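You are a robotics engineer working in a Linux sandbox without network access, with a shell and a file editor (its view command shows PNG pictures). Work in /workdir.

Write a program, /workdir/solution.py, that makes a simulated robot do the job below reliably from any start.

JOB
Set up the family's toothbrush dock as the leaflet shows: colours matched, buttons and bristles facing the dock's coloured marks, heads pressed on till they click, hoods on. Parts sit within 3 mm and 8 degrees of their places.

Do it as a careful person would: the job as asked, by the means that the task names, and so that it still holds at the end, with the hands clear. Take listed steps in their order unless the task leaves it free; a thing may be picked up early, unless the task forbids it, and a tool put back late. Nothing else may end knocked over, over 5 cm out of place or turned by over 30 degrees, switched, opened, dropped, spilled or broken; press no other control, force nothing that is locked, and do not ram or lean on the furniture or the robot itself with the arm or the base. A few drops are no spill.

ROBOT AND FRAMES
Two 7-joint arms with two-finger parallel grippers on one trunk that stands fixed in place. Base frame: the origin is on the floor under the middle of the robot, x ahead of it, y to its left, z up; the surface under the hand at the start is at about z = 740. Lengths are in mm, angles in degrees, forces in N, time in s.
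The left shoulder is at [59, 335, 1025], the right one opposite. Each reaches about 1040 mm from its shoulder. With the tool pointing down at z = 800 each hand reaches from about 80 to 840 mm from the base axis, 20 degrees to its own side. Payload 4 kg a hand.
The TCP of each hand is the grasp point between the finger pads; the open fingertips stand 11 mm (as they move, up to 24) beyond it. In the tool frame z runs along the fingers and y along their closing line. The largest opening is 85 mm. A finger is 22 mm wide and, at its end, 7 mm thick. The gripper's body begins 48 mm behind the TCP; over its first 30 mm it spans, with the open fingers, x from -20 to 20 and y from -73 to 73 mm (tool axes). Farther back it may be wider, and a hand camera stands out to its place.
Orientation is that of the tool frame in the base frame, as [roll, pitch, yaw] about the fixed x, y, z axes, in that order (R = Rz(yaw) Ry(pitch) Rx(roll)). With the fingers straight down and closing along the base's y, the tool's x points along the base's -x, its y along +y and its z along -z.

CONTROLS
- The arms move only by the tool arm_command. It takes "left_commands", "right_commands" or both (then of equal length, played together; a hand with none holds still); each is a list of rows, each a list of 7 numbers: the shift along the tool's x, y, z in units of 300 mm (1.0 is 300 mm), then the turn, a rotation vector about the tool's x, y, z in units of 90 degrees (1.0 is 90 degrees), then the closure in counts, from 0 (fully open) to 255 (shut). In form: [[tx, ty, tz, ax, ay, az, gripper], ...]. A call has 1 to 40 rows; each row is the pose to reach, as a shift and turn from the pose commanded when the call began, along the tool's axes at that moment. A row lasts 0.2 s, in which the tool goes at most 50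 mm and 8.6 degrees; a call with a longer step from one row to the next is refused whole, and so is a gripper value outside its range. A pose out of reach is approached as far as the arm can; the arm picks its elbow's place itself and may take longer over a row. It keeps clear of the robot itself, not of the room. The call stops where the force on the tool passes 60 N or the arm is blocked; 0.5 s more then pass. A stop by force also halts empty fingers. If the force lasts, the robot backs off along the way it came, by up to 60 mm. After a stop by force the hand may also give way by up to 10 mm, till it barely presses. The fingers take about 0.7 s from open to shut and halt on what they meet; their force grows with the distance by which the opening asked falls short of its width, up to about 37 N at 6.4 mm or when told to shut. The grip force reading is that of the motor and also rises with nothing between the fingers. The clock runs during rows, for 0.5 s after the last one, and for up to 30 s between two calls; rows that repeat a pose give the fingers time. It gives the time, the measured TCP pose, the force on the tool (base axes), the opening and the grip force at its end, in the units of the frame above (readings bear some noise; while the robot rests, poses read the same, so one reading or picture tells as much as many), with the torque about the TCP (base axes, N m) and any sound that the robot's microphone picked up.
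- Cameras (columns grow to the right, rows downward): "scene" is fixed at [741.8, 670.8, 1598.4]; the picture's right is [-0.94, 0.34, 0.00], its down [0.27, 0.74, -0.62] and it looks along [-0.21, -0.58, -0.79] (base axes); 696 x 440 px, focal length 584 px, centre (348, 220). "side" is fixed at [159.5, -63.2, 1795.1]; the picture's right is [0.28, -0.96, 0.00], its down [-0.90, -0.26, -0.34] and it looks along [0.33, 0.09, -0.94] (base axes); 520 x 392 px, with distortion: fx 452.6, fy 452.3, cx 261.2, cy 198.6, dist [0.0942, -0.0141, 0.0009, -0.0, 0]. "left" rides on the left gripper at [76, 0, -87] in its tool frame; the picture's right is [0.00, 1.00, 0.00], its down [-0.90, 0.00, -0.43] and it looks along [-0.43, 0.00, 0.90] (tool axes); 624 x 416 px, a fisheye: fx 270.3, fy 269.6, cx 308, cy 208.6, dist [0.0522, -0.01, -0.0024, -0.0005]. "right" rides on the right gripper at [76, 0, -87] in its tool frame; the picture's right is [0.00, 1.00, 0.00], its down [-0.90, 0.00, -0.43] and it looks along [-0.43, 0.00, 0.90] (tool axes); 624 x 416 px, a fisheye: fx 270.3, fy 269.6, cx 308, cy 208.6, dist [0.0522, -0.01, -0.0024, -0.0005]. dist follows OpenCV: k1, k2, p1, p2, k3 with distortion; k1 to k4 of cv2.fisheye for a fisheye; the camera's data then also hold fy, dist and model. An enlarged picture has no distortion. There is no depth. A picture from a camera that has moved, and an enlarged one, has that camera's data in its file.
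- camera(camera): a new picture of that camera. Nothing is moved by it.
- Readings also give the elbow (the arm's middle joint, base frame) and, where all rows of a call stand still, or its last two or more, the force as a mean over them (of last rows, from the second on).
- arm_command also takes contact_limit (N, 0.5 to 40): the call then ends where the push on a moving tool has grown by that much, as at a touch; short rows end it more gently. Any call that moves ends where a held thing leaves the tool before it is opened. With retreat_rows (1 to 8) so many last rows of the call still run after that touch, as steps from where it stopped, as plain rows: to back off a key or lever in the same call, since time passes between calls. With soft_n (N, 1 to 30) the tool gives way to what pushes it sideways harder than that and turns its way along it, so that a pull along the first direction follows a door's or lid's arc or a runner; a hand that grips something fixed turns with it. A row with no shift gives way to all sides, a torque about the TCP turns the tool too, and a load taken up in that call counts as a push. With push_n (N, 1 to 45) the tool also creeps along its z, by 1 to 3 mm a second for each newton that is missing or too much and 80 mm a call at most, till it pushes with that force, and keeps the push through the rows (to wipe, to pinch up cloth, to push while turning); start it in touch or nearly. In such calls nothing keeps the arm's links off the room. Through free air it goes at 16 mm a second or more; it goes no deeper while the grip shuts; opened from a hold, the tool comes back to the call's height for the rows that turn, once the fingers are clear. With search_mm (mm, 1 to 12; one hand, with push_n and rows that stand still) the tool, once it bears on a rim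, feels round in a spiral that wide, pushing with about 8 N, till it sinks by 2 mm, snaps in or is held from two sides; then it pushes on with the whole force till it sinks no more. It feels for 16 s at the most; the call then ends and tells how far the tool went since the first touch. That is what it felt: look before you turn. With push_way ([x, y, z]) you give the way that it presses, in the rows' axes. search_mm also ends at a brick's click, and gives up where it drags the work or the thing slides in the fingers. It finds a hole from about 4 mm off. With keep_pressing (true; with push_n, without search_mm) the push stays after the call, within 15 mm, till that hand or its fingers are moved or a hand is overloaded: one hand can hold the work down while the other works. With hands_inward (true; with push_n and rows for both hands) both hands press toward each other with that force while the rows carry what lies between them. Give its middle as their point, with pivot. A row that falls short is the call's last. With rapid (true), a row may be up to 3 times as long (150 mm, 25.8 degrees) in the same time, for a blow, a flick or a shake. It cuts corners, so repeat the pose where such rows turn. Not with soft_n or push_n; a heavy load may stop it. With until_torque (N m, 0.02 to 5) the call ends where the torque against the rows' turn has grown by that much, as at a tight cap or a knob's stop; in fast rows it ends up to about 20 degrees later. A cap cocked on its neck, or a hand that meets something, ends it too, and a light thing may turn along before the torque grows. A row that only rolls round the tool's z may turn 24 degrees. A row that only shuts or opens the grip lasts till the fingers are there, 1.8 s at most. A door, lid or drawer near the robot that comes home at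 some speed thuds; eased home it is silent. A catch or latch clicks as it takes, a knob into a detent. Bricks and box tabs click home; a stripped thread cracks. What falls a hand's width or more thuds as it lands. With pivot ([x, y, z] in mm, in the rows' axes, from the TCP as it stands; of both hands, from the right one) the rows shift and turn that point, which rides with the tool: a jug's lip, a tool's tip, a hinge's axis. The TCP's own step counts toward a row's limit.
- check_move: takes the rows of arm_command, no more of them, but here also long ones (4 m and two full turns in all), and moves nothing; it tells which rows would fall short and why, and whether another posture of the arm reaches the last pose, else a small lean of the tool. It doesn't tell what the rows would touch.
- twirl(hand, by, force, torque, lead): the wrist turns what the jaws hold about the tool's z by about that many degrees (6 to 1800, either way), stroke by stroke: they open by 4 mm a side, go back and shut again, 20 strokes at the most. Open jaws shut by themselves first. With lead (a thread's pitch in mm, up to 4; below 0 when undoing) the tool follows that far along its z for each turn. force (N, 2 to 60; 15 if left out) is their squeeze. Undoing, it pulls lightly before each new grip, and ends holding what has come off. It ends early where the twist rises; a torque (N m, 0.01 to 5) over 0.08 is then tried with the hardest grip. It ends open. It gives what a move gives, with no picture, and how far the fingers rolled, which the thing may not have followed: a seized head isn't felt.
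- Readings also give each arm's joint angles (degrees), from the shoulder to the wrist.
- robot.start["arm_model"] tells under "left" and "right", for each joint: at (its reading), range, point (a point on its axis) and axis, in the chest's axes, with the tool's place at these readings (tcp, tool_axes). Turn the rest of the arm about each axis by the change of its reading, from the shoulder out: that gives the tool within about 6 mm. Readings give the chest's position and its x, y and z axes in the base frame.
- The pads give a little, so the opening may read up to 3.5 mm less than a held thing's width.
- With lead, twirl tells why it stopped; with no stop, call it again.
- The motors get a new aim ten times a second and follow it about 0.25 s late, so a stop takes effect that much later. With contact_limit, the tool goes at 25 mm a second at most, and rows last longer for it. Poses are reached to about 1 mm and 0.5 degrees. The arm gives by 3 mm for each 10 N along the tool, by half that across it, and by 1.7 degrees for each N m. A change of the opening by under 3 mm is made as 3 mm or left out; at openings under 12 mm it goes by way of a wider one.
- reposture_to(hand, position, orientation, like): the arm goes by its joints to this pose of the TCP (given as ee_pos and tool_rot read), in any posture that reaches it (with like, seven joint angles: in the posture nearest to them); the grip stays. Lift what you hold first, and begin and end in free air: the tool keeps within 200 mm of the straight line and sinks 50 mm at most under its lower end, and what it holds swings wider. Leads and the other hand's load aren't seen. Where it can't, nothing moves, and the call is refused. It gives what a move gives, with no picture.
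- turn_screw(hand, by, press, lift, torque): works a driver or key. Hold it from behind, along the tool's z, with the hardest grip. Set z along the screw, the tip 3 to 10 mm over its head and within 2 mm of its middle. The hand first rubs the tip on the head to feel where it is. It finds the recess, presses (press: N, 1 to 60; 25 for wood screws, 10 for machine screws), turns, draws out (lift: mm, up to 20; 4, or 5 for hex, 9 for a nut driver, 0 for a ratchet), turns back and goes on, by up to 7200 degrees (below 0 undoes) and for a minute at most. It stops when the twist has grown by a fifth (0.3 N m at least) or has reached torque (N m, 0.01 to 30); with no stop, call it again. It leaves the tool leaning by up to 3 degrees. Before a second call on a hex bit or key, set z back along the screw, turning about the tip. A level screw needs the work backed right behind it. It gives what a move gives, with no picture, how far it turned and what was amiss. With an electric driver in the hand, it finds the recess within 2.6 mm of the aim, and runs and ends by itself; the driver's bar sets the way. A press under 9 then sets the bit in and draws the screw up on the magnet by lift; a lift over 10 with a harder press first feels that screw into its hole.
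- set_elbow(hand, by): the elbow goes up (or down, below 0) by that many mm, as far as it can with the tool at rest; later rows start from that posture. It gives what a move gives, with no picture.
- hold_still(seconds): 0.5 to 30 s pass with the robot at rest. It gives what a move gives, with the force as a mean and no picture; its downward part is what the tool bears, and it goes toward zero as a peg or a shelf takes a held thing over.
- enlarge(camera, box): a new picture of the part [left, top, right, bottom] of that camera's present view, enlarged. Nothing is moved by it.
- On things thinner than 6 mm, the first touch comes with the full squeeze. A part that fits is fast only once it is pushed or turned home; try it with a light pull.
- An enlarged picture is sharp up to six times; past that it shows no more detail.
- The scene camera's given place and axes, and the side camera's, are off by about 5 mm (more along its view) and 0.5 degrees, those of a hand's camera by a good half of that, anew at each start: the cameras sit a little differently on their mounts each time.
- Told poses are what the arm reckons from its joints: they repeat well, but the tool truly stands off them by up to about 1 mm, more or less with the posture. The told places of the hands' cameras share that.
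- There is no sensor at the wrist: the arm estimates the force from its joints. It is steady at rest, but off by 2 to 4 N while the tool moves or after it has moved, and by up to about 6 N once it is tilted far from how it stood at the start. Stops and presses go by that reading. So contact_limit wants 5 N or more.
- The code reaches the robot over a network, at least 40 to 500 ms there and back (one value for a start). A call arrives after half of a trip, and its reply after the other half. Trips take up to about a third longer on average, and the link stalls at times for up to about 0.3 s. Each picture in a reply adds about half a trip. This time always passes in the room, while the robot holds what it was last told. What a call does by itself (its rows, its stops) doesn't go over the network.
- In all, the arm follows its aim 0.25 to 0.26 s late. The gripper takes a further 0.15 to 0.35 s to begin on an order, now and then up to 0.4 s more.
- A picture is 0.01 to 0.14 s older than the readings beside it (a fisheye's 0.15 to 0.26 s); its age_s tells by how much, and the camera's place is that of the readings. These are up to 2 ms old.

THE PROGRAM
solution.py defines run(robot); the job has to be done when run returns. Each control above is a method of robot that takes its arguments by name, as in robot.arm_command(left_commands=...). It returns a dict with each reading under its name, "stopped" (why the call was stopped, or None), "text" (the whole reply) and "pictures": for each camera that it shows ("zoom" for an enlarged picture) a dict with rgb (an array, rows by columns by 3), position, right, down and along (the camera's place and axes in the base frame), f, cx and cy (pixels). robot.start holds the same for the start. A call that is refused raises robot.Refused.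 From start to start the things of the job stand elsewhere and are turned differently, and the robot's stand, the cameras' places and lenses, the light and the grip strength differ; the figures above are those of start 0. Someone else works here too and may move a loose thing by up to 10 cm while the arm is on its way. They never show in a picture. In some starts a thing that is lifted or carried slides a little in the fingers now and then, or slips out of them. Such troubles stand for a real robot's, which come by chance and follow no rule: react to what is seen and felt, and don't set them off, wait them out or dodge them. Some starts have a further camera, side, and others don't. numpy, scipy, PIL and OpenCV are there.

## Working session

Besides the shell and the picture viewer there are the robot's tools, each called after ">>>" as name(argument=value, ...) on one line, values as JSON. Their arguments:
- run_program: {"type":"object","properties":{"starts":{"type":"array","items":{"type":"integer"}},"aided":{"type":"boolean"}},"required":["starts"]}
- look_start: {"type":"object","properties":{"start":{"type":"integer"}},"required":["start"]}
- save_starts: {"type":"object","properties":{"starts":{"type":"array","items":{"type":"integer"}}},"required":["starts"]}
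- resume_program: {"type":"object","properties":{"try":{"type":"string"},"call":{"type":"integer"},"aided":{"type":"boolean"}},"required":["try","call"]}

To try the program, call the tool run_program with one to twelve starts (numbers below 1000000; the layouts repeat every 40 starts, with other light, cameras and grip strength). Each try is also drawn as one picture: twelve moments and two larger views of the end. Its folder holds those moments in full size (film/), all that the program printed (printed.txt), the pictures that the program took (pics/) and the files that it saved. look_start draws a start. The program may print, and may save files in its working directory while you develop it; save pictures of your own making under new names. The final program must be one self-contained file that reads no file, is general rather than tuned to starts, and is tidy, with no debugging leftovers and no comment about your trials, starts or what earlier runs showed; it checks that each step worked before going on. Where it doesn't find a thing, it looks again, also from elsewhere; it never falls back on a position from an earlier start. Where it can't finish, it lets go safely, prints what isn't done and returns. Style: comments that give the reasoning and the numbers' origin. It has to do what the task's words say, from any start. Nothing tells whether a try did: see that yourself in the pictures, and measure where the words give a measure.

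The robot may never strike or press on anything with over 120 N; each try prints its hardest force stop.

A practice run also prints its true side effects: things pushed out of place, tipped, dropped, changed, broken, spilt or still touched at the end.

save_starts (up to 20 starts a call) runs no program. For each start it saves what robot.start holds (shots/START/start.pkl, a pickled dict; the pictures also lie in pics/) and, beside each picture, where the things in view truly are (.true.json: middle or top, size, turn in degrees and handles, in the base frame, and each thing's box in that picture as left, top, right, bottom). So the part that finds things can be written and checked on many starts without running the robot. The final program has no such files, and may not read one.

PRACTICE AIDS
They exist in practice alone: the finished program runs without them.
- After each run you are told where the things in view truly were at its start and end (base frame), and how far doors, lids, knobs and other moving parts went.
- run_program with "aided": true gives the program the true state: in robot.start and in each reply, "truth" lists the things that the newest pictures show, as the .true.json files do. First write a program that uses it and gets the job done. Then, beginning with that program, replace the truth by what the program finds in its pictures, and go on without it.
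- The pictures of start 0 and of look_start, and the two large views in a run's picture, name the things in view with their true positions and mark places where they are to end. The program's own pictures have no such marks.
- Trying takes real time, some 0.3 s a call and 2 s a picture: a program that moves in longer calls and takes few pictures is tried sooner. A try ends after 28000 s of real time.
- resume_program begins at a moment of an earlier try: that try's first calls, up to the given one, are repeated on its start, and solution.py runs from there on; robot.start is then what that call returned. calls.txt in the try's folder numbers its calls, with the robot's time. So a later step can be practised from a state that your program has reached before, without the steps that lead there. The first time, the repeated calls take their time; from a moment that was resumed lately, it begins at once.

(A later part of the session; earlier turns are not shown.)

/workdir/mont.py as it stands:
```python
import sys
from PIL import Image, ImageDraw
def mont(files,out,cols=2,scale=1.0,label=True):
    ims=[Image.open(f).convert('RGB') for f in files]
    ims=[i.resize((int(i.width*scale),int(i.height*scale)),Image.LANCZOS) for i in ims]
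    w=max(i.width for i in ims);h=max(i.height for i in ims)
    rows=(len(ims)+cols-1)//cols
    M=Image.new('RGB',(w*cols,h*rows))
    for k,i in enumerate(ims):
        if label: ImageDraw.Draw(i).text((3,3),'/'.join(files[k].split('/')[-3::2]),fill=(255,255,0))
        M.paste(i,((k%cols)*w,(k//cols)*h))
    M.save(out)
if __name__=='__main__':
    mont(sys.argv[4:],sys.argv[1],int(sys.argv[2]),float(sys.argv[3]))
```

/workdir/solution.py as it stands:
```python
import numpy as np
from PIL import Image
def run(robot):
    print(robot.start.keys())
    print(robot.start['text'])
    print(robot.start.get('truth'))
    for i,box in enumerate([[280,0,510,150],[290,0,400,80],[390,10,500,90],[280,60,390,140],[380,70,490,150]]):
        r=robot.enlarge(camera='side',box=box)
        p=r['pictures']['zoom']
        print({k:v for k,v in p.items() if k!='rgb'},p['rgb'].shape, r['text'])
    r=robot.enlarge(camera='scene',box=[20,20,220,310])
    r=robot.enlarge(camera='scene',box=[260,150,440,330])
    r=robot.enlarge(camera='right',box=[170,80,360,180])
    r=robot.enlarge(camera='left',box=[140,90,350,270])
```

View /tmp/a.png

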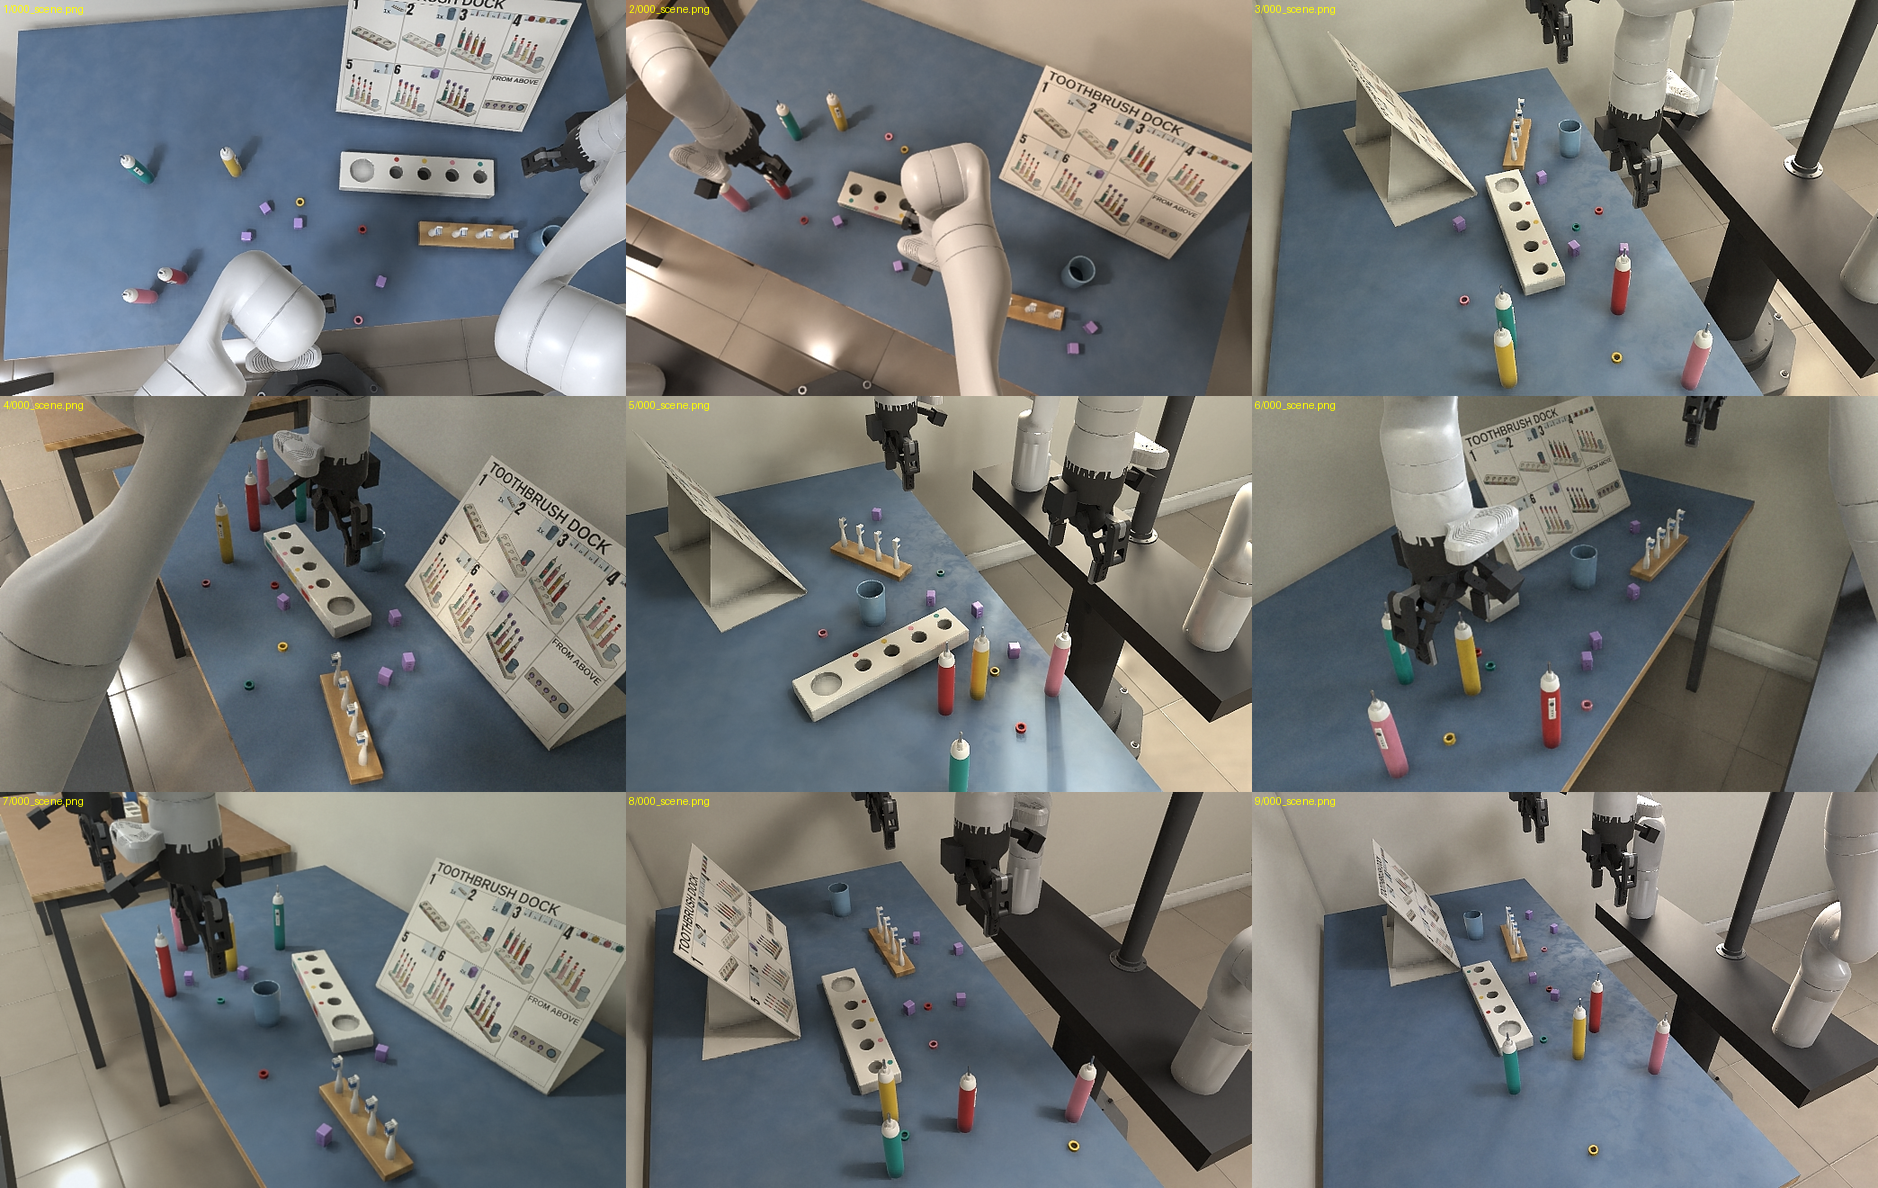

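View /tmp/b.png

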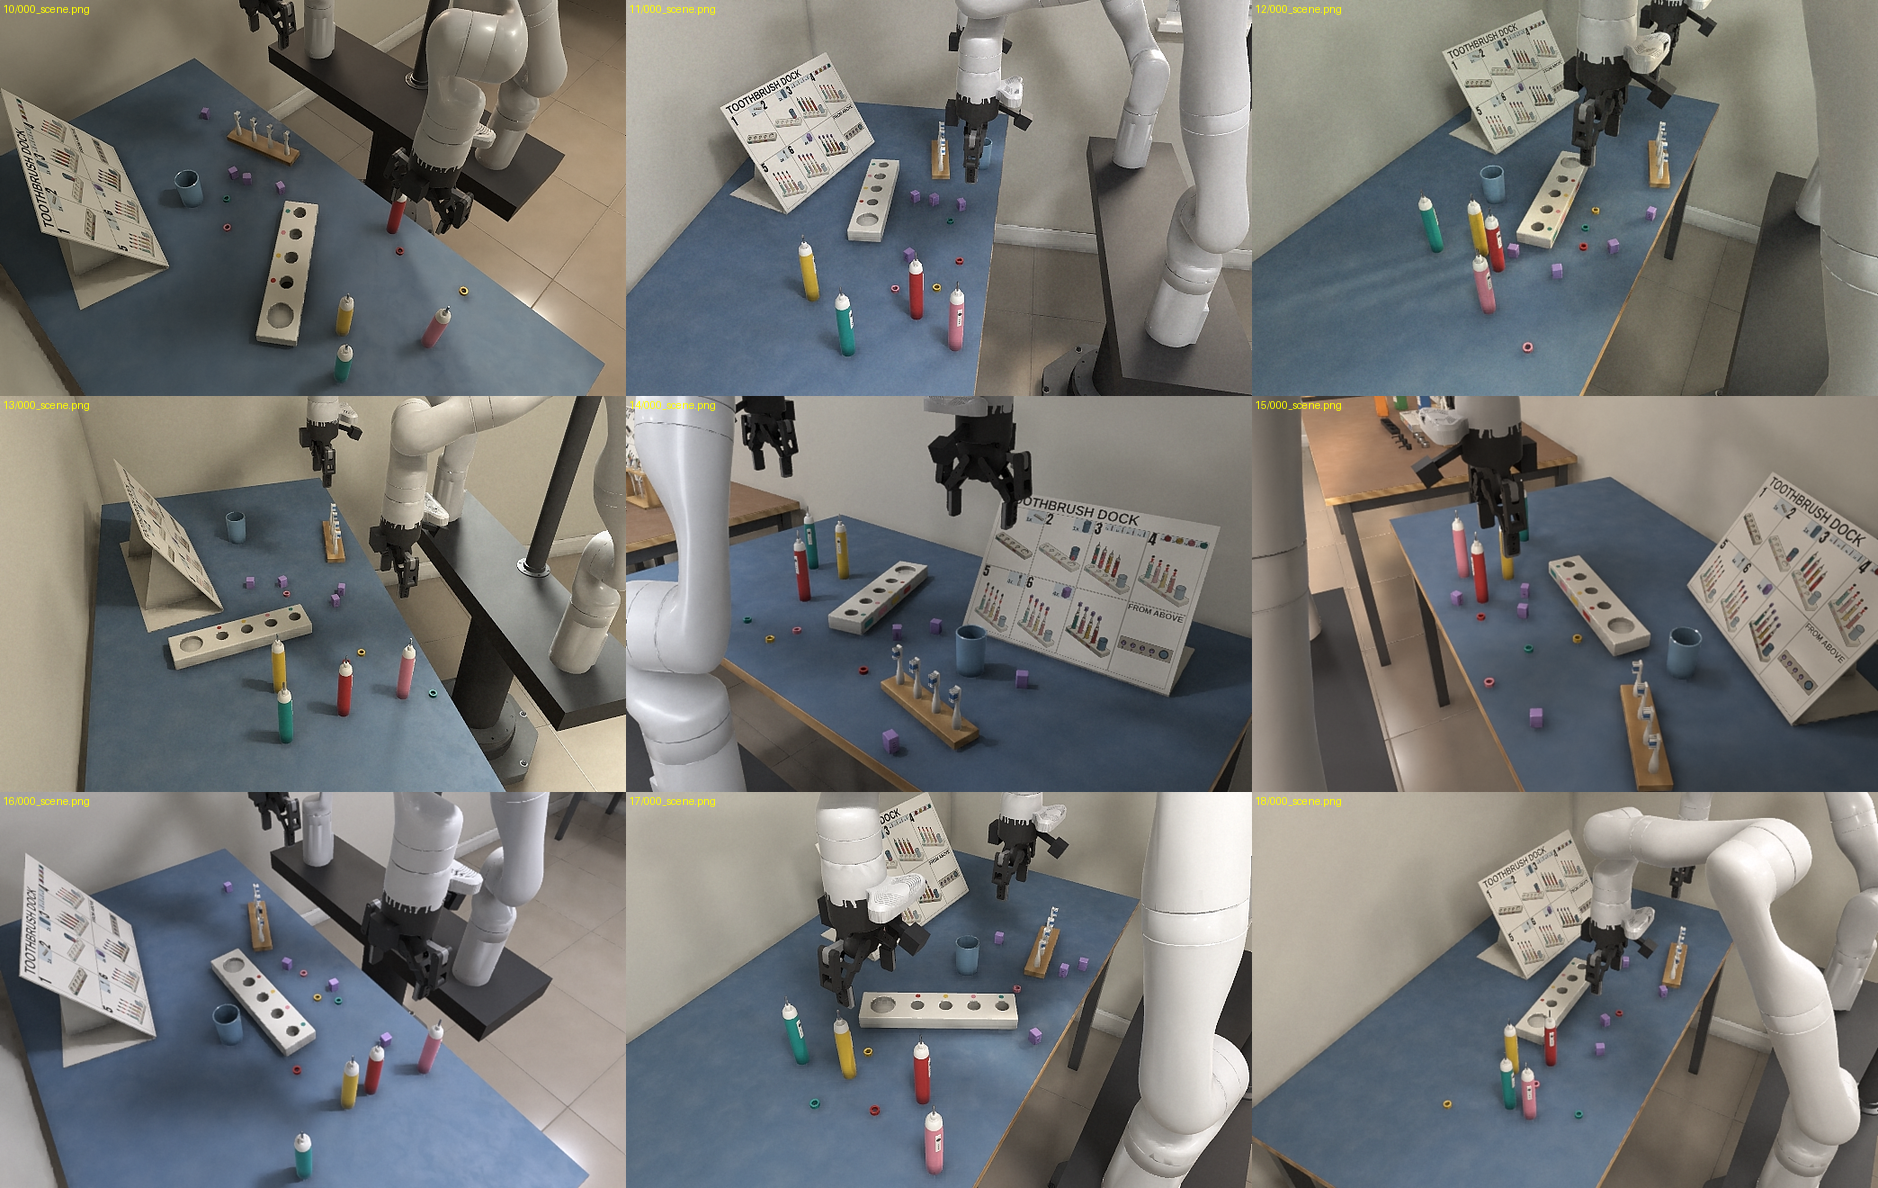

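```bash
cd /workdir; python3 - <<'EOF'
import pickle,json
for s in (0,6):
    st=pickle.load(open(f'shots/{s}/start.pkl','rb'))
    print(json.dumps(st['arm_model'],default=lambda x:x.tolist()))
for s in range(20):
    st=pickle.load(open(f'shots/{s}/start.pkl','rb'))
    p=st['pictures']['left'];q=st['pictures']['right']
    print(s,p['rgb'].shape,p['f'],p['cx'],p['cy'],p.get('dist'),p.get('model'),q['f'],st['left_joint angles'],st['right_joint angles'],st['left_tool_rot'], st['pictures']['scene']['rgb'].shape)
EOF
cat runs/002_start0/calls.txt
```

```text
{"left": {"at": [-5.54, 16.19, -38.2, 88.05, 10.1, 79.25, 146.53], "range": [[-175.0, 175.0], [-126.0, 126.0], [-175.0, 175.0], [2.0, 145.0], [-175.0, 175.0], [-117.0, 117.0], [-175.0, 175.0]], "point": [[60.0, 330.0, -128.4], [59.5, 335.3, 0.0], [117.3, 347.4, 202.0], [172.4, 347.7, 405.2], [340.0, 229.5, 367.4], [426.7, 172.0, 347.7], [426.6, 171.8, 180.2]], "axis": [[0.0, 0.0, -1.0], [-0.0965, 0.9953, 0.0], [0.2775, 0.0269, 0.9603], [0.5152, 0.8396, -0.1724], [0.8199, -0.5414, -0.1864], [0.551, 0.8345, -0.0002], [0.0001, -0.0003, -1.0]], "slides": [false, false, false, false, false, false, false], "tcp": [426.6, 171.7, 38.2], "tool_axes": [[-1.0, -0.0007, -0.0001], [-0.0007, 1.0, -0.0003], [0.0001, -0.0003, -1.0]]}, "right": {"at": [-24.42, 32.11, -59.35, 89.24, 28.3, 74.9, 141.45], "range": [[-175.0, 175.0], [-126.0, 126.0], [-175.0, 175.0], [2.0, 145.0], [-175.0, 175.0], [-117.0, 117.0], [-175.0, 175.0]], "point": [[60.0, -330.0, -128.4], [57.8, -334.9, 0.0], [157.0, -386.9, 178.2], [255.9, -428.3, 359.3], [410.4, -298.0, 308.1], [490.3, -234.1, 280.6], [490.4, -233.9, 113.1]], "axis": [[0.0, 0.0, 1.0], [0.4134, 0.9105, 0.0], [-0.4839, 0.2197, -0.8471], [-0.4527, 0.7655, 0.4572], [-0.7552, -0.6018, 0.2598], [-0.6233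, 0.782, -0.0006], [-0.001, 0.0, 1.0]], "slides": [false, false, false, false, false, false, false], "tcp": [490.5, -233.9, -28.9], "tool_axes": [[-1.0, -0.0001, -0.001], [-0.0001, 1.0, 0.0], [0.001, 0.0, -1.0]]}}
{"left": {"at": [10.77, 33.53, 42.8, 78.31, -22.63, 76.68, -147.52], "range": [[-175.0, 175.0], [-126.0, 126.0], [-175.0, 175.0], [2.0, 145.0], [-175.0, 175.0], [-117.0, 117.0], [-175.0, 175.0]], "point": [[60.0, 330.0, -128.4], [61.0, 335.3, 0.0], [176.3, 319.8, 175.4], [293.2, 292.9, 348.4], [467.3, 396.1, 298.5], [554.6, 451.2, 274.3], [554.9, 451.3, 106.9]], "axis": [[0.0, 0.0, -1.0], [0.1868, 0.9824, 0.0], [0.5426, -0.1032, 0.8336], [-0.4194, 0.8266, 0.3753], [0.8227, 0.5209, -0.2279], [-0.5348, 0.845, 0.0006], [0.0018, 0.0019, -1.0]], "slides": [false, false, false, false, false, false, false], "tcp": [555.2, 451.6, -35.2], "tool_axes": [[-1.0, 0.0026, -0.0018], [0.0026, 1.0, 0.0019], [0.0018, 0.0019, -1.0]]}, "right": {"at": [22.65, 23.69, -17.75, 70.73, 7.04, 86.61, 140.65], "range": [[-175.0, 175.0], [-126.0, 126.0], [-175.0, 175.0], [2.0, 145.0], [-175.0, 175.0], [-117.0, 117.0], [-175.0, 175.0]], "point": [[60.0, -330.0, -128.4], [62.1, -335.0, 0.0], [142.5, -308.3, 192.6], [216.6, -270.8, 386.1], [373.4, -133.8, 374.6], [455.0, -66.6, 368.3], [454.9, -66.4, 200.9]], "axis": [[0.0, 0.0, 1.0], [-0.3851, 0.9229, 0.0], [-0.3709, -0.1547, -0.9157], [-0.6244, 0.7714, 0.1225], [-0.7713, -0.6337, 0.059], [-0.6348, 0.7727, 0.0002], [0.0, -0.0003, 1.0]], "slides": [false, false, false, false, false, false, false], "tcp": [454.9, -66.3, 58.8], "tool_axes": [[-1.0, -0.0009, 0.0], [-0.0009, 1.0, 0.0003], [0.0, 0.0003, -1.0]]}}
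0 (416, 624, 3) 270.3 308.0 208.6 [ 0.0522 -0.01   -0.0024 -0.0005] fisheye 270.3 [-5.5, 16.2, -38.2, 88.1, 10.1, 79.2, 146.5] [-24.4, 32.1, -59.3, 89.2, 28.3, 74.9, 141.4] [-180.0, 0.0, -179.9] (440, 696, 3)
1 (416, 624, 3) 270.3 308.0 208.6 [ 0.0522 -0.01   -0.0024 -0.0005] fisheye 270.3 [39.8, 18.2, -5.0, 86.5, 1.6, 75.3, 135.1] [21.3, 40.4, 65.0, 75.7, -36.1, 85.5, -139.5] [180.0, 0.0, -180.0] (440, 696, 3)
2 (416, 624, 3) 270.3 308.0 208.6 [ 0.0522 -0.01   -0.0024 -0.0005] fisheye 270.3 [-8.5, 25.6, -37.9, 79.6, 15.6, 80.0, 150.7] [2.2, 33.6, -35.2, 77.6, 19.3, 74.8, 142.1] [180.0, 0.0, -180.0] (440, 696, 3)
3 (416, 624, 3) 270.3 308.0 208.6 [ 0.0522 -0.01   -0.0024 -0.0005] fisheye 270.3 [-10.6, 32.9, -49.1, 81.1, 24.9, 77.3, 140.6] [-16.9, 29.1, -52.3, 80.3, 22.8, 81.6, 145.0] [-180.0, -0.1, 180.0] (440, 696, 3)
4 (416, 624, 3) 270.3 308.0 208.6 [ 0.0522 -0.01   -0.0024 -0.0005] fisheye 270.3 [-17.6, 22.7, -43.4, 82.2, 15.6, 81.2, 154.1] [7.1, 34.8, -34.7, 68.3, 19.1, 82.3, 140.6] [180.0, 0.0, -180.0] (440, 696, 3)
5 (416, 624, 3) 270.3 308.0 208.6 [ 0.0522 -0.01   -0.0024 -0.0005] fisheye 270.3 [-51.2, 38.9, -93.4, 92.7, 38.8, 89.9, 136.9] [9.7, 35.6, -30.4, 71.3, 17.6, 77.6, 140.9] [180.0, 0.1, -179.9] (440, 696, 3)
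6 (416, 624, 3) 270.3 308.0 208.6 [ 0.0522 -0.01   -0.0024 -0.0005] fisheye 270.3 [10.8, 33.5, 42.8, 78.3, -22.6, 76.7, -147.5] [22.6, 23.7, -17.7, 70.7, 7.0, 86.6, 140.7] [179.9, 0.1, 179.9] (440, 696, 3)
7 (416, 624, 3) 270.3 308.0 208.6 [ 0.0522 -0.01   -0.0024 -0.0005] fisheye 270.3 [-0.1, 20.9, -38.7, 86.3, 13.1, 77.4, 140.4] [-37.0, 34.1, -78.4, 85.2, 33.3, 87.5, 139.4] [-179.9, -0.1, -180.0] (440, 696, 3)
8 (416, 624, 3) 270.3 308.0 208.6 [ 0.0522 -0.01   -0.0024 -0.0005] fisheye 270.3 [12.8, 19.9, -24.5, 77.4, 8.1, 84.3, 143.2] [-39.8, 32.3, -76.7, 88.3, 31.6, 84.4, 142.0] [180.0, 0.0, 180.0] (440, 696, 3)
9 (416, 624, 3) 270.3 308.0 208.6 [ 0.0522 -0.01   -0.0024 -0.0005] fisheye 270.3 [19.5, 22.4, -19.9, 73.8, 7.5, 85.0, 141.4] [-38.9, 30.2, -76.9, 82.1, 29.4, 90.3, 144.2] [180.0, 0.1, 180.0] (440, 696, 3)
10 (416, 624, 3) 270.3 308.0 208.6 [ 0.0522 -0.01   -0.0024 -0.0005] fisheye 270.3 [24.1, 31.9, 53.2, 78.3, -25.2, 82.1, -151.7] [13.5, 21.8, -26.5, 75.5, 9.6, 84.9, 140.8] [180.0, 0.0, -180.0] (440, 696, 3)
11 (416, 624, 3) 270.3 308.0 208.6 [ 0.0522 -0.01   -0.0024 -0.0005] fisheye 270.3 [-9.7, 16.6, -23.3, 88.3, 6.7, 76.5, 165.6] [0.6, 31.8, -37.6, 73.0, 19.0, 81.3, 143.3] [-180.0, 0.0, -180.0] (440, 696, 3)
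12 (416, 624, 3) 270.3 308.0 208.6 [ 0.0522 -0.01   -0.0024 -0.0005] fisheye 270.3 [11.6, 20.6, -26.9, 76.8, 9.2, 84.8, 142.1] [-39.6, 35.9, -81.7, 87.9, 35.6, 86.7, 137.6] [180.0, 0.0, -179.9] (440, 696, 3)
13 (416, 624, 3) 270.3 308.0 208.6 [ 0.0522 -0.01   -0.0024 -0.0005] fisheye 270.3 [-9.9, 22.6, -30.2, 91.0, 11.9, 69.6, 157.5] [-6.7, 32.3, -46.0, 76.6, 22.9, 80.6, 141.5] [-180.0, 0.0, -180.0] (440, 696, 3)
14 (416, 624, 3) 270.3 308.0 208.6 [ 0.0522 -0.01   -0.0024 -0.0005] fisheye 270.3 [43.3, 22.9, 15.1, 74.2, -5.9, 83.6, 151.1] [33.5, 24.6, 70.9, 85.9, -23.3, 85.8, -142.4] [-180.0, 0.1, -179.8] (440, 696, 3)
15 (416, 624, 3) 270.3 308.0 208.6 [ 0.0522 -0.01   -0.0024 -0.0005] fisheye 270.3 [6.2, 20.5, 34.5, 82.6, -11.6, 80.5, -151.6] [33.8, 16.0, -10.9, 84.5, 3.0, 79.9, 135.2] [-180.0, 0.0, 180.0] (440, 696, 3)
16 (416, 624, 3) 270.3 308.0 208.6 [ 0.0522 -0.01   -0.0024 -0.0005] fisheye 270.3 [21.6, 17.2, 47.6, 88.1, -12.8, 80.2, -153.1] [35.0, 16.7, -10.1, 85.3, 3.1, 78.2, 134.7] [180.0, 0.1, -180.0] (440, 696, 3)
17 (416, 624, 3) 270.3 308.0 208.6 [ 0.0522 -0.01   -0.0024 -0.0005] fisheye 270.3 [19.7, 18.9, 41.7, 88.1, -12.7, 77.9, -156.8] [29.1, 28.9, -12.4, 79.0, 6.2, 72.8, 138.2] [180.0, 0.0, 180.0] (440, 696, 3)
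18 (416, 624, 3) 270.3 308.0 208.6 [ 0.0522 -0.01   -0.0024 -0.0005] fisheye 270.3 [-10.4, 27.2, -40.6, 83.0, 17.8, 76.3, 148.7] [-24.6, 33.6, -64.2, 85.1, 30.4, 80.2, 139.1] [180.0, 0.0, -180.0] (440, 696, 3)
19 (416, 624, 3) 270.3 308.0 208.6 [ 0.0522 -0.01   -0.0024 -0.0005] fisheye 270.3 [-15.6, 27.2, -46.0, 84.5, 19.8, 76.6, 148.1] [-39.8, 36.9, -82.2, 88.9, 36.5, 86.1, 136.7] [180.0, 0.0, 180.0] (440, 696, 3)
1 0.2 s enlarge
2 0.7 s enlarge
3 1.2 s enlarge
4 1.8 s enlarge
5 2.3 s enlarge
6 2.8 s enlarge
7 3.3 s enlarge
8 3.9 s enlarge
9 4.4 s enlarge
```

>>> look_start(start=6)

```text
t: 0.0
left_ee_pos: [555.0, 451.8, 989.6]
left_tool_rot: [179.9, 0.1, 179.9]
left_wrist_force: [0.0, 0.0, 0.0]
left_moment: [0.0, 0.0, 0.0]
left_grip_width: 85.2
left_grip_force: 0.1
left_joint angles: [10.8, 33.5, 42.8, 78.3, -22.6, 76.7, -147.5]
left_elbow: [293.1, 292.8, 1372.9]
right_ee_pos: [454.7, -66.1, 1083.5]
right_tool_rot: [-180.0, 0.0, -179.9]
right_wrist_force: [0.0, 0.0, 0.0]
right_moment: [0.0, 0.0, 0.0]
right_grip_width: 85.2
right_grip_force: 0.1
right_joint angles: [22.6, 23.7, -17.7, 70.7, 7.0, 86.6, 140.7]
right_elbow: [216.9, -271.0, 1411.0]
chest position: [-0.1, 0.0, 1024.7]
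chest axes: [[1.0, 0.0004, 0.0], [-0.0004, 1.0, 0.0], [0.0, 0.0, 1.0]]
pictures: runs/003_start6/pics/000_scene.png, runs/003_start6/pics/000_right.png, runs/003_start6/pics/000_left.png, runs/003_start6/pics/000_side.png
```

```bash
cd /workdir; python3 mont.py /tmp/a.png 2 1.3 runs/003_start6/pics/000_{scene,side,left,right}.png
```

```text
(no output)
```

View /tmp/a.png

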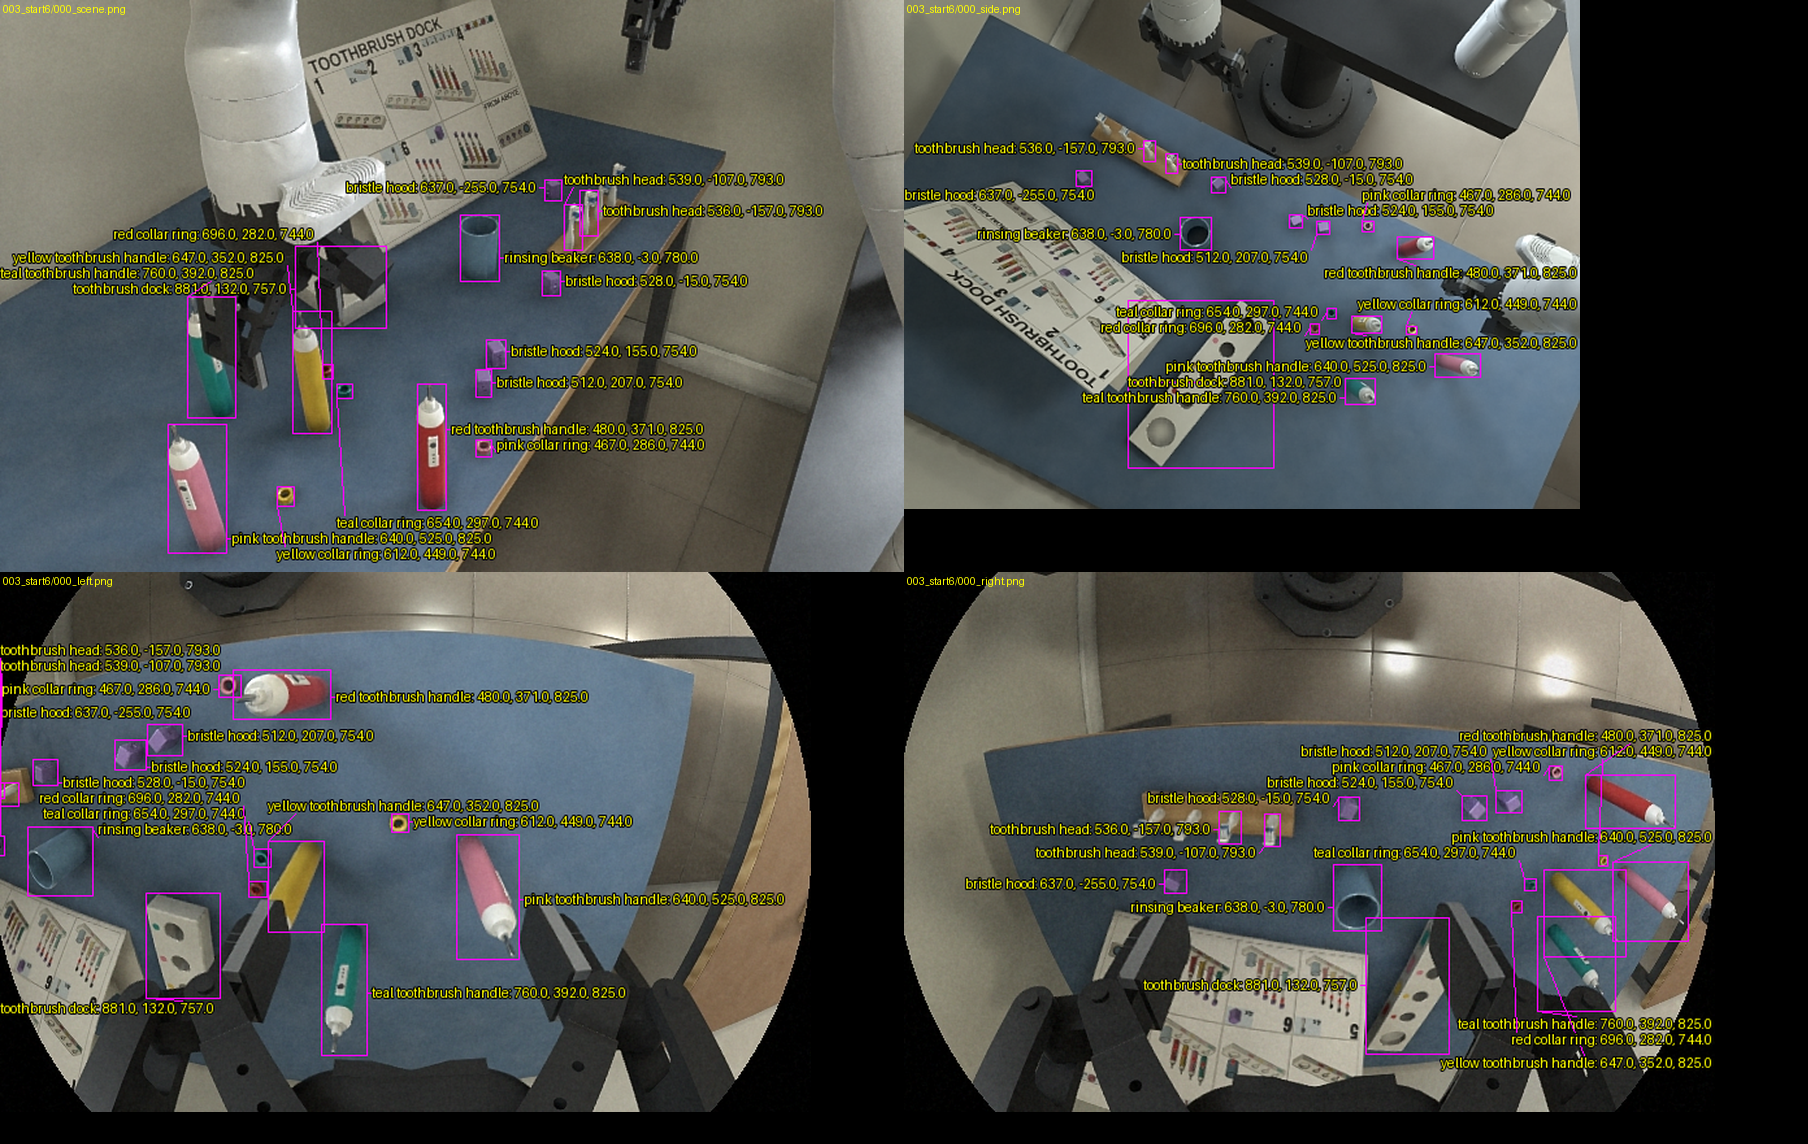

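```bash
mkdir -p /workdir/dev; cd /workdir; cat > dev/base0.py <<'EOF'
import numpy as np, time, pickle
from scipy.spatial.transform import Rotation as Rot
import cv2
def rotm(rpy): return Rot.from_euler('xyz',rpy,degrees=True).as_matrix()
def rpy(R): return Rot.from_matrix(R).as_euler('xyz',degrees=True).tolist()
def Rz(a): return Rot.from_euler('z',a,degrees=True).as_matrix()
def Ry(a): return Rot.from_euler('y',a,degrees=True).as_matrix()
def toolR(az,tilt):
    # camera side (tool x) points to azimuth az when tilt=0; tilt>0 points the fingers toward az (camera on top)
    return Rz(az)@Ry(-tilt)@np.diag([1.,-1,-1])
CAMP=np.array([76.,0,-87]); CAMA=np.array([-0.4295,0,0.903])
class Rb:
    def __init__(s,robot):
        s.r=robot; s.last=robot.start; s.g={'left':0,'right':0}
    def pose(s,h): return np.array(s.last[h+'_ee_pos'],float),rotm(s.last[h+'_tool_rot'])
    def call(s,name,**k):
        t=time.time(); r=getattr(s.r,name)(**k)
        if 'left_ee_pos' in r: s.last=r
        print(name,'real %.1f'%(time.time()-t),'t',r.get('t'),r.get('stopped'),list(r.get('pictures',{})))
        return r
    def move(s,h,p,R=None,g=None,step=40,hold=0,**k):
        p0,R0=s.pose(h)
        if R is None: R=R0
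        if g is not None: s.g[h]=g
        d=R0.T@(np.array(p,float)-p0); w=Rot.from_matrix(R0.T@R).as_rotvec(degrees=True)
        n=int(max(1,np.ceil(np.linalg.norm(d)/step),np.ceil(np.linalg.norm(w)/8)))
        rows=[list(d*i/n/300)+list(w*i/n/90)+[s.g[h]] for i in range(1,n+1)]
        rows+= [rows[-1]]*hold
        r=s.call('arm_command',**{h+'_commands':rows},**k)
        p1,R1=s.pose(h)
        print('   err',np.round(p1-p,2),np.round(Rot.from_matrix(R1@R.T).as_rotvec(degrees=True),2),r[h+'_joint angles'],'F',r[h+'_wrist_force'],'w',r[h+'_grip_width'],r[h+'_grip_force'])
        return r
    def jump(s,h,p,R,like=None):
        k={} if like is None else {'like':list(like)}
        r=s.call('reposture_to',hand=h,position=list(map(float,p)),orientation=rpy(R),**k)
        p1,R1=s.pose(h)
        print('   err',np.round(p1-p,2),np.round(Rot.from_matrix(R1@R.T).as_rotvec(degrees=True),2),r[h+'_joint angles'])
        return r
    def viewpose(s,target,az,tilt,dist,off=(0,0)):
        R=toolR(az,tilt); return np.array(target,float)-R@(CAMP+dist*CAMA),R
    def zoom(s,h,target,half):
        p,R=s.pose(h); c=R.T@(np.array(target,float)-p)-CAMP
        x=c[1]; y=c@np.array([-0.903,0,-0.4295]); z=c@CAMA
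        r=np.hypot(x,y)+1e-9; th=np.arctan2(r,z); td=th*(1+0.0522*th**2-0.01*th**4)
        u=308+270.3*td*x/r; v=208.6+269.6*td*y/r; hp=270*half/np.linalg.norm(c)
        box=[int(u-hp),int(v-hp),int(u+hp),int(v+hp)]
        r=s.call('enlarge',camera=h,box=box); q=r['pictures']['zoom']
        print('   ',box,r['text'],{k:v for k,v in q.items() if k!='rgb'},q['rgb'].shape)
        return r
EOF
cat dev/base0.py > solution.py; cat >> solution.py <<'EOF'
def run(robot):
    b=Rb(robot)
    p,R=b.pose('left')
    r=b.move('left',p+[0,0,20]); print(r['text']); print(r.keys())
    r=b.move('left',p+[0,0,20.5])
    r=b.move('left',p+[0.3,0,20.5])
    r=b.move('left',p+[0.3,0,20.5],hold=3)
    # head close-ups with the right hand, camera under the gripper
    T=np.array([490,-211,800.])
    for az,tilt,d in [(180,0,200),(161,-15,200),(115,-20,200),(90,-20,200)]:
        p,R=b.viewpose(T,az,tilt,d)
        p0,_=b.pose('right'); b.move('right',p0+[0,0,60])
        r=b.jump('right',p+[0,0,60],R); b.move('right',p,R); b.zoom('right',T,45)
    print(r['text'])
    b.move('right',p+[0,0,150],R)
    T=np.array([474,23,754.])
    for az,tilt,d in [(252,-15,200),(200,-15,200)]:
        p,R=b.viewpose(T,az,tilt,d)
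        r=b.jump('right',p+[0,0,150],R); b.move('right',p,R); b.zoom('right',T,22); b.zoom('right',[455,-33,744],16)
        b.move('right',p+[0,0,150],R)
    T=np.array([569,0,774.])
    for az,tilt,d in [(180,25,230),(180,0,230)]:
        p,R=b.viewpose(T,az,tilt,d)
        r=b.jump('right',p+[0,0,100],R); b.move('right',p,R); b.zoom('right',T,30); b.zoom('right',[569,-62,774],45)
        b.move('right',p+[0,0,100],R)
    b.jump('right',[450,-250,1050],toolR(180,0))
    T=np.array([481,201,880.])
    for az,tilt,d in [(223,-20,220),(180,-40,220),(223,25,190)]:
        p,R=b.viewpose(T,az,tilt,d)
        r=b.jump('left',p+[0,0,80],R); b.move('left',p,R); b.zoom('left',T+[0,0,12],25); b.zoom('left',[481,201,825],95)
        b.move('left',p+[0,0,80],R)
EOF
```

```text
(no output)
```

>>> run_program(starts=[0], aided=true)

```text
start 0: the program crashed; ended at 51 s after 32 calls; force stops 0; side effects: none; picture: runs/004_start0/film.png
truly, at the start (base frame, mm): toothbrush dock middle [569.0, 56.0, 757.0], turned -90.0 degrees; rinsing beaker middle [606.0, -204.0, 780.0], turned -8.0 degrees; teal toothbrush handle middle [608.0, 408.0, 825.0], turned -39.0 degrees; teal collar ring middle [430.0, 80.0, 744.0], turned 89.0 degrees; bristle hood middle [697.0, 112.0, 754.0], turned 159.0 degrees; pink toothbrush handle middle [473.0, 458.0, 825.0], turned -162.0 degrees; pink collar ring middle [431.0, 399.0, 744.0], turned 122.0 degrees; bristle hood middle [376.0, 62.0, 754.0], turned -71.0 degrees; yellow toothbrush handle middle [481.0, 201.0, 825.0], turned -47.0 degrees; yellow collar ring middle [426.0, 188.0, 744.0], turned 1.0 degrees; bristle hood middle [474.0, 23.0, 754.0], turned 162.0 degrees; red toothbrush handle middle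 [528.0, 354.0, 825.0], turned -134.0 degrees; red collar ring middle [455.0, -33.0, 744.0], turned 20.0 degrees; bristle hood middle [403.0, 120.0, 754.0], turned 55.0 degrees; toothbrush head middle [490.0, -211.0, 793.0], turned -109.0 degrees; toothbrush head middle [474.0, -258.0, 793.0], turned -109.0 degrees
truly, at the end (base frame, mm): toothbrush dock middle [569.0, 56.0, 757.0], turned -90.0 degrees; rinsing beaker middle [606.0, -204.0, 780.0], turned -8.0 degrees; teal toothbrush handle middle [608.0, 408.0, 825.0], turned -39.0 degrees; teal collar ring middle [430.0, 80.0, 744.0], turned 89.0 degrees; bristle hood middle [697.0, 112.0, 754.0], turned 159.0 degrees; pink toothbrush handle middle [473.0, 458.0, 825.0], turned -162.0 degrees; pink collar ring middle [431.0, 399.0, 744.0], turned 122.0 degrees; bristle hood middle [376.0, 62.0, 754.0], turned -71.0 degrees; yellow toothbrush handle middle [481.0, 201.0, 825.0], turned -47.0 degrees; yellow collar ring middle [426.0, 188.0, 744.0], turned 1.0 degrees; bristle hood middle [474.0, 23.0, 754.0], turned 162.0 degrees; red toothbrush handle middle [528.0, 354.0, 825.0], turned -134.0 degrees; red collar ring middle [455.0, -33.0, 744.0], turned 20.0 degrees; bristle hood middle [403.0, 120.0, 754.0], turned 55.0 degrees; toothbrush head middle [490.0, -211.0, 793.0], turned -109.0 degrees; toothbrush head middle [474.0, -258.0, 793.0], turned -109.0 degrees
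 it has an f, cx and cy of its own {'position': array([ 431.5, -100.2,  906.4]), 'right': array([-0.9498,  0.3127,  0.0019]), 'down': array([0.2396, 0.7238, 0.6471]), 'along': array([ 0.201 ,  0.6151, -0.7624]), 'f': 2327.8, 'cx': 325.3, 'cy': 1018.1, 'age_s': 0.175} (624, 624, 3)
arm_command real 1.7 t 42.7 None []
   err [0.14 0.03 0.95] [-0.1   0.03 -0.2 ] [62.0, 26.2, 43.7, 91.3, -33.0, 62.6, -117.3] F [-1.4, 0.8, -0.2] w 85.1 0.1
reposture_to real 3.0 t 46.2 None []
   err [0.25 0.46 0.35] [-0.07  0.19  0.1 ] [92.9, 53.5, 99.0, 94.0, -59.3, 81.5, -154.0]
arm_command real 1.9 t 48.1 None []
   err [ 0.15 -0.74 -0.75] [ 0.1  -0.28 -0.4 ] [91.0, 64.8, 87.3, 107.4, -75.6, 67.8, -144.1] F [-1.8, 1.5, 3.4] w 85.1 0.0
enlarge real 1.3 t None None ['zoom']
    [279, 178, 339, 238] 8.61 times; it has an f, cx and cy of its own {'position': array([350.3, -21.3, 905.2]), 'right': array([-3.354e-01,  9.420e-01,  2.000e-04]), 'down': array([0.7142, 0.2542, 0.6521]), 'along': array([ 0.6143,  0.2189, -0.7581]), 'f': 2327.8, 'cx': 303.2, 'cy': 316.7, 'age_s': 0.183} (624, 624, 3)
enlarge real 1.4 t None None ['zoom']
    [220, 136, 265, 182] 8.61 times; it has an f, cx and cy of its own {'position': array([350.3, -21.3, 905.3]), 'right': array([-3.355e-01,  9.420e-01,  6.000e-04]), 'down': array([0.7144, 0.254 , 0.6519]), 'along': array([ 0.6141,  0.2192, -0.7582]), 'f': 2327.8, 'cx': 898.2, 'cy': 758.3, 'age_s': 0.202} (624, 624, 3)
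arm_command real 1.7 t 51.0 None []
   err [ 0.35 -0.04  1.35] [0.02 0.22 0.13] [92.8, 52.9, 98.5, 94.0, -58.8, 81.1, -154.1] F [-1.9, -0.3, 1.1] w 85.1 0.1
Traceback (most recent call last):
  File "solution.py", line 73, in run
    r=b.jump('right',p+[0,0,100],R); b.move('right',p,R); b.zoom('right',T,30); b.zoom('right',[569,-62,774],45)
  File "solution.py", line 35, in jump
    r=s.call('reposture_to',hand=h,position=list(map(float,p)),orientation=rpy(R),**k)
  File "solution.py", line 17, in call
    t=time.time(); r=getattr(s.r,name)(**k)
                     ~~~~~~~~~~~~~~~~~^^^^^
Refused: it found no way there; nothing moved
```

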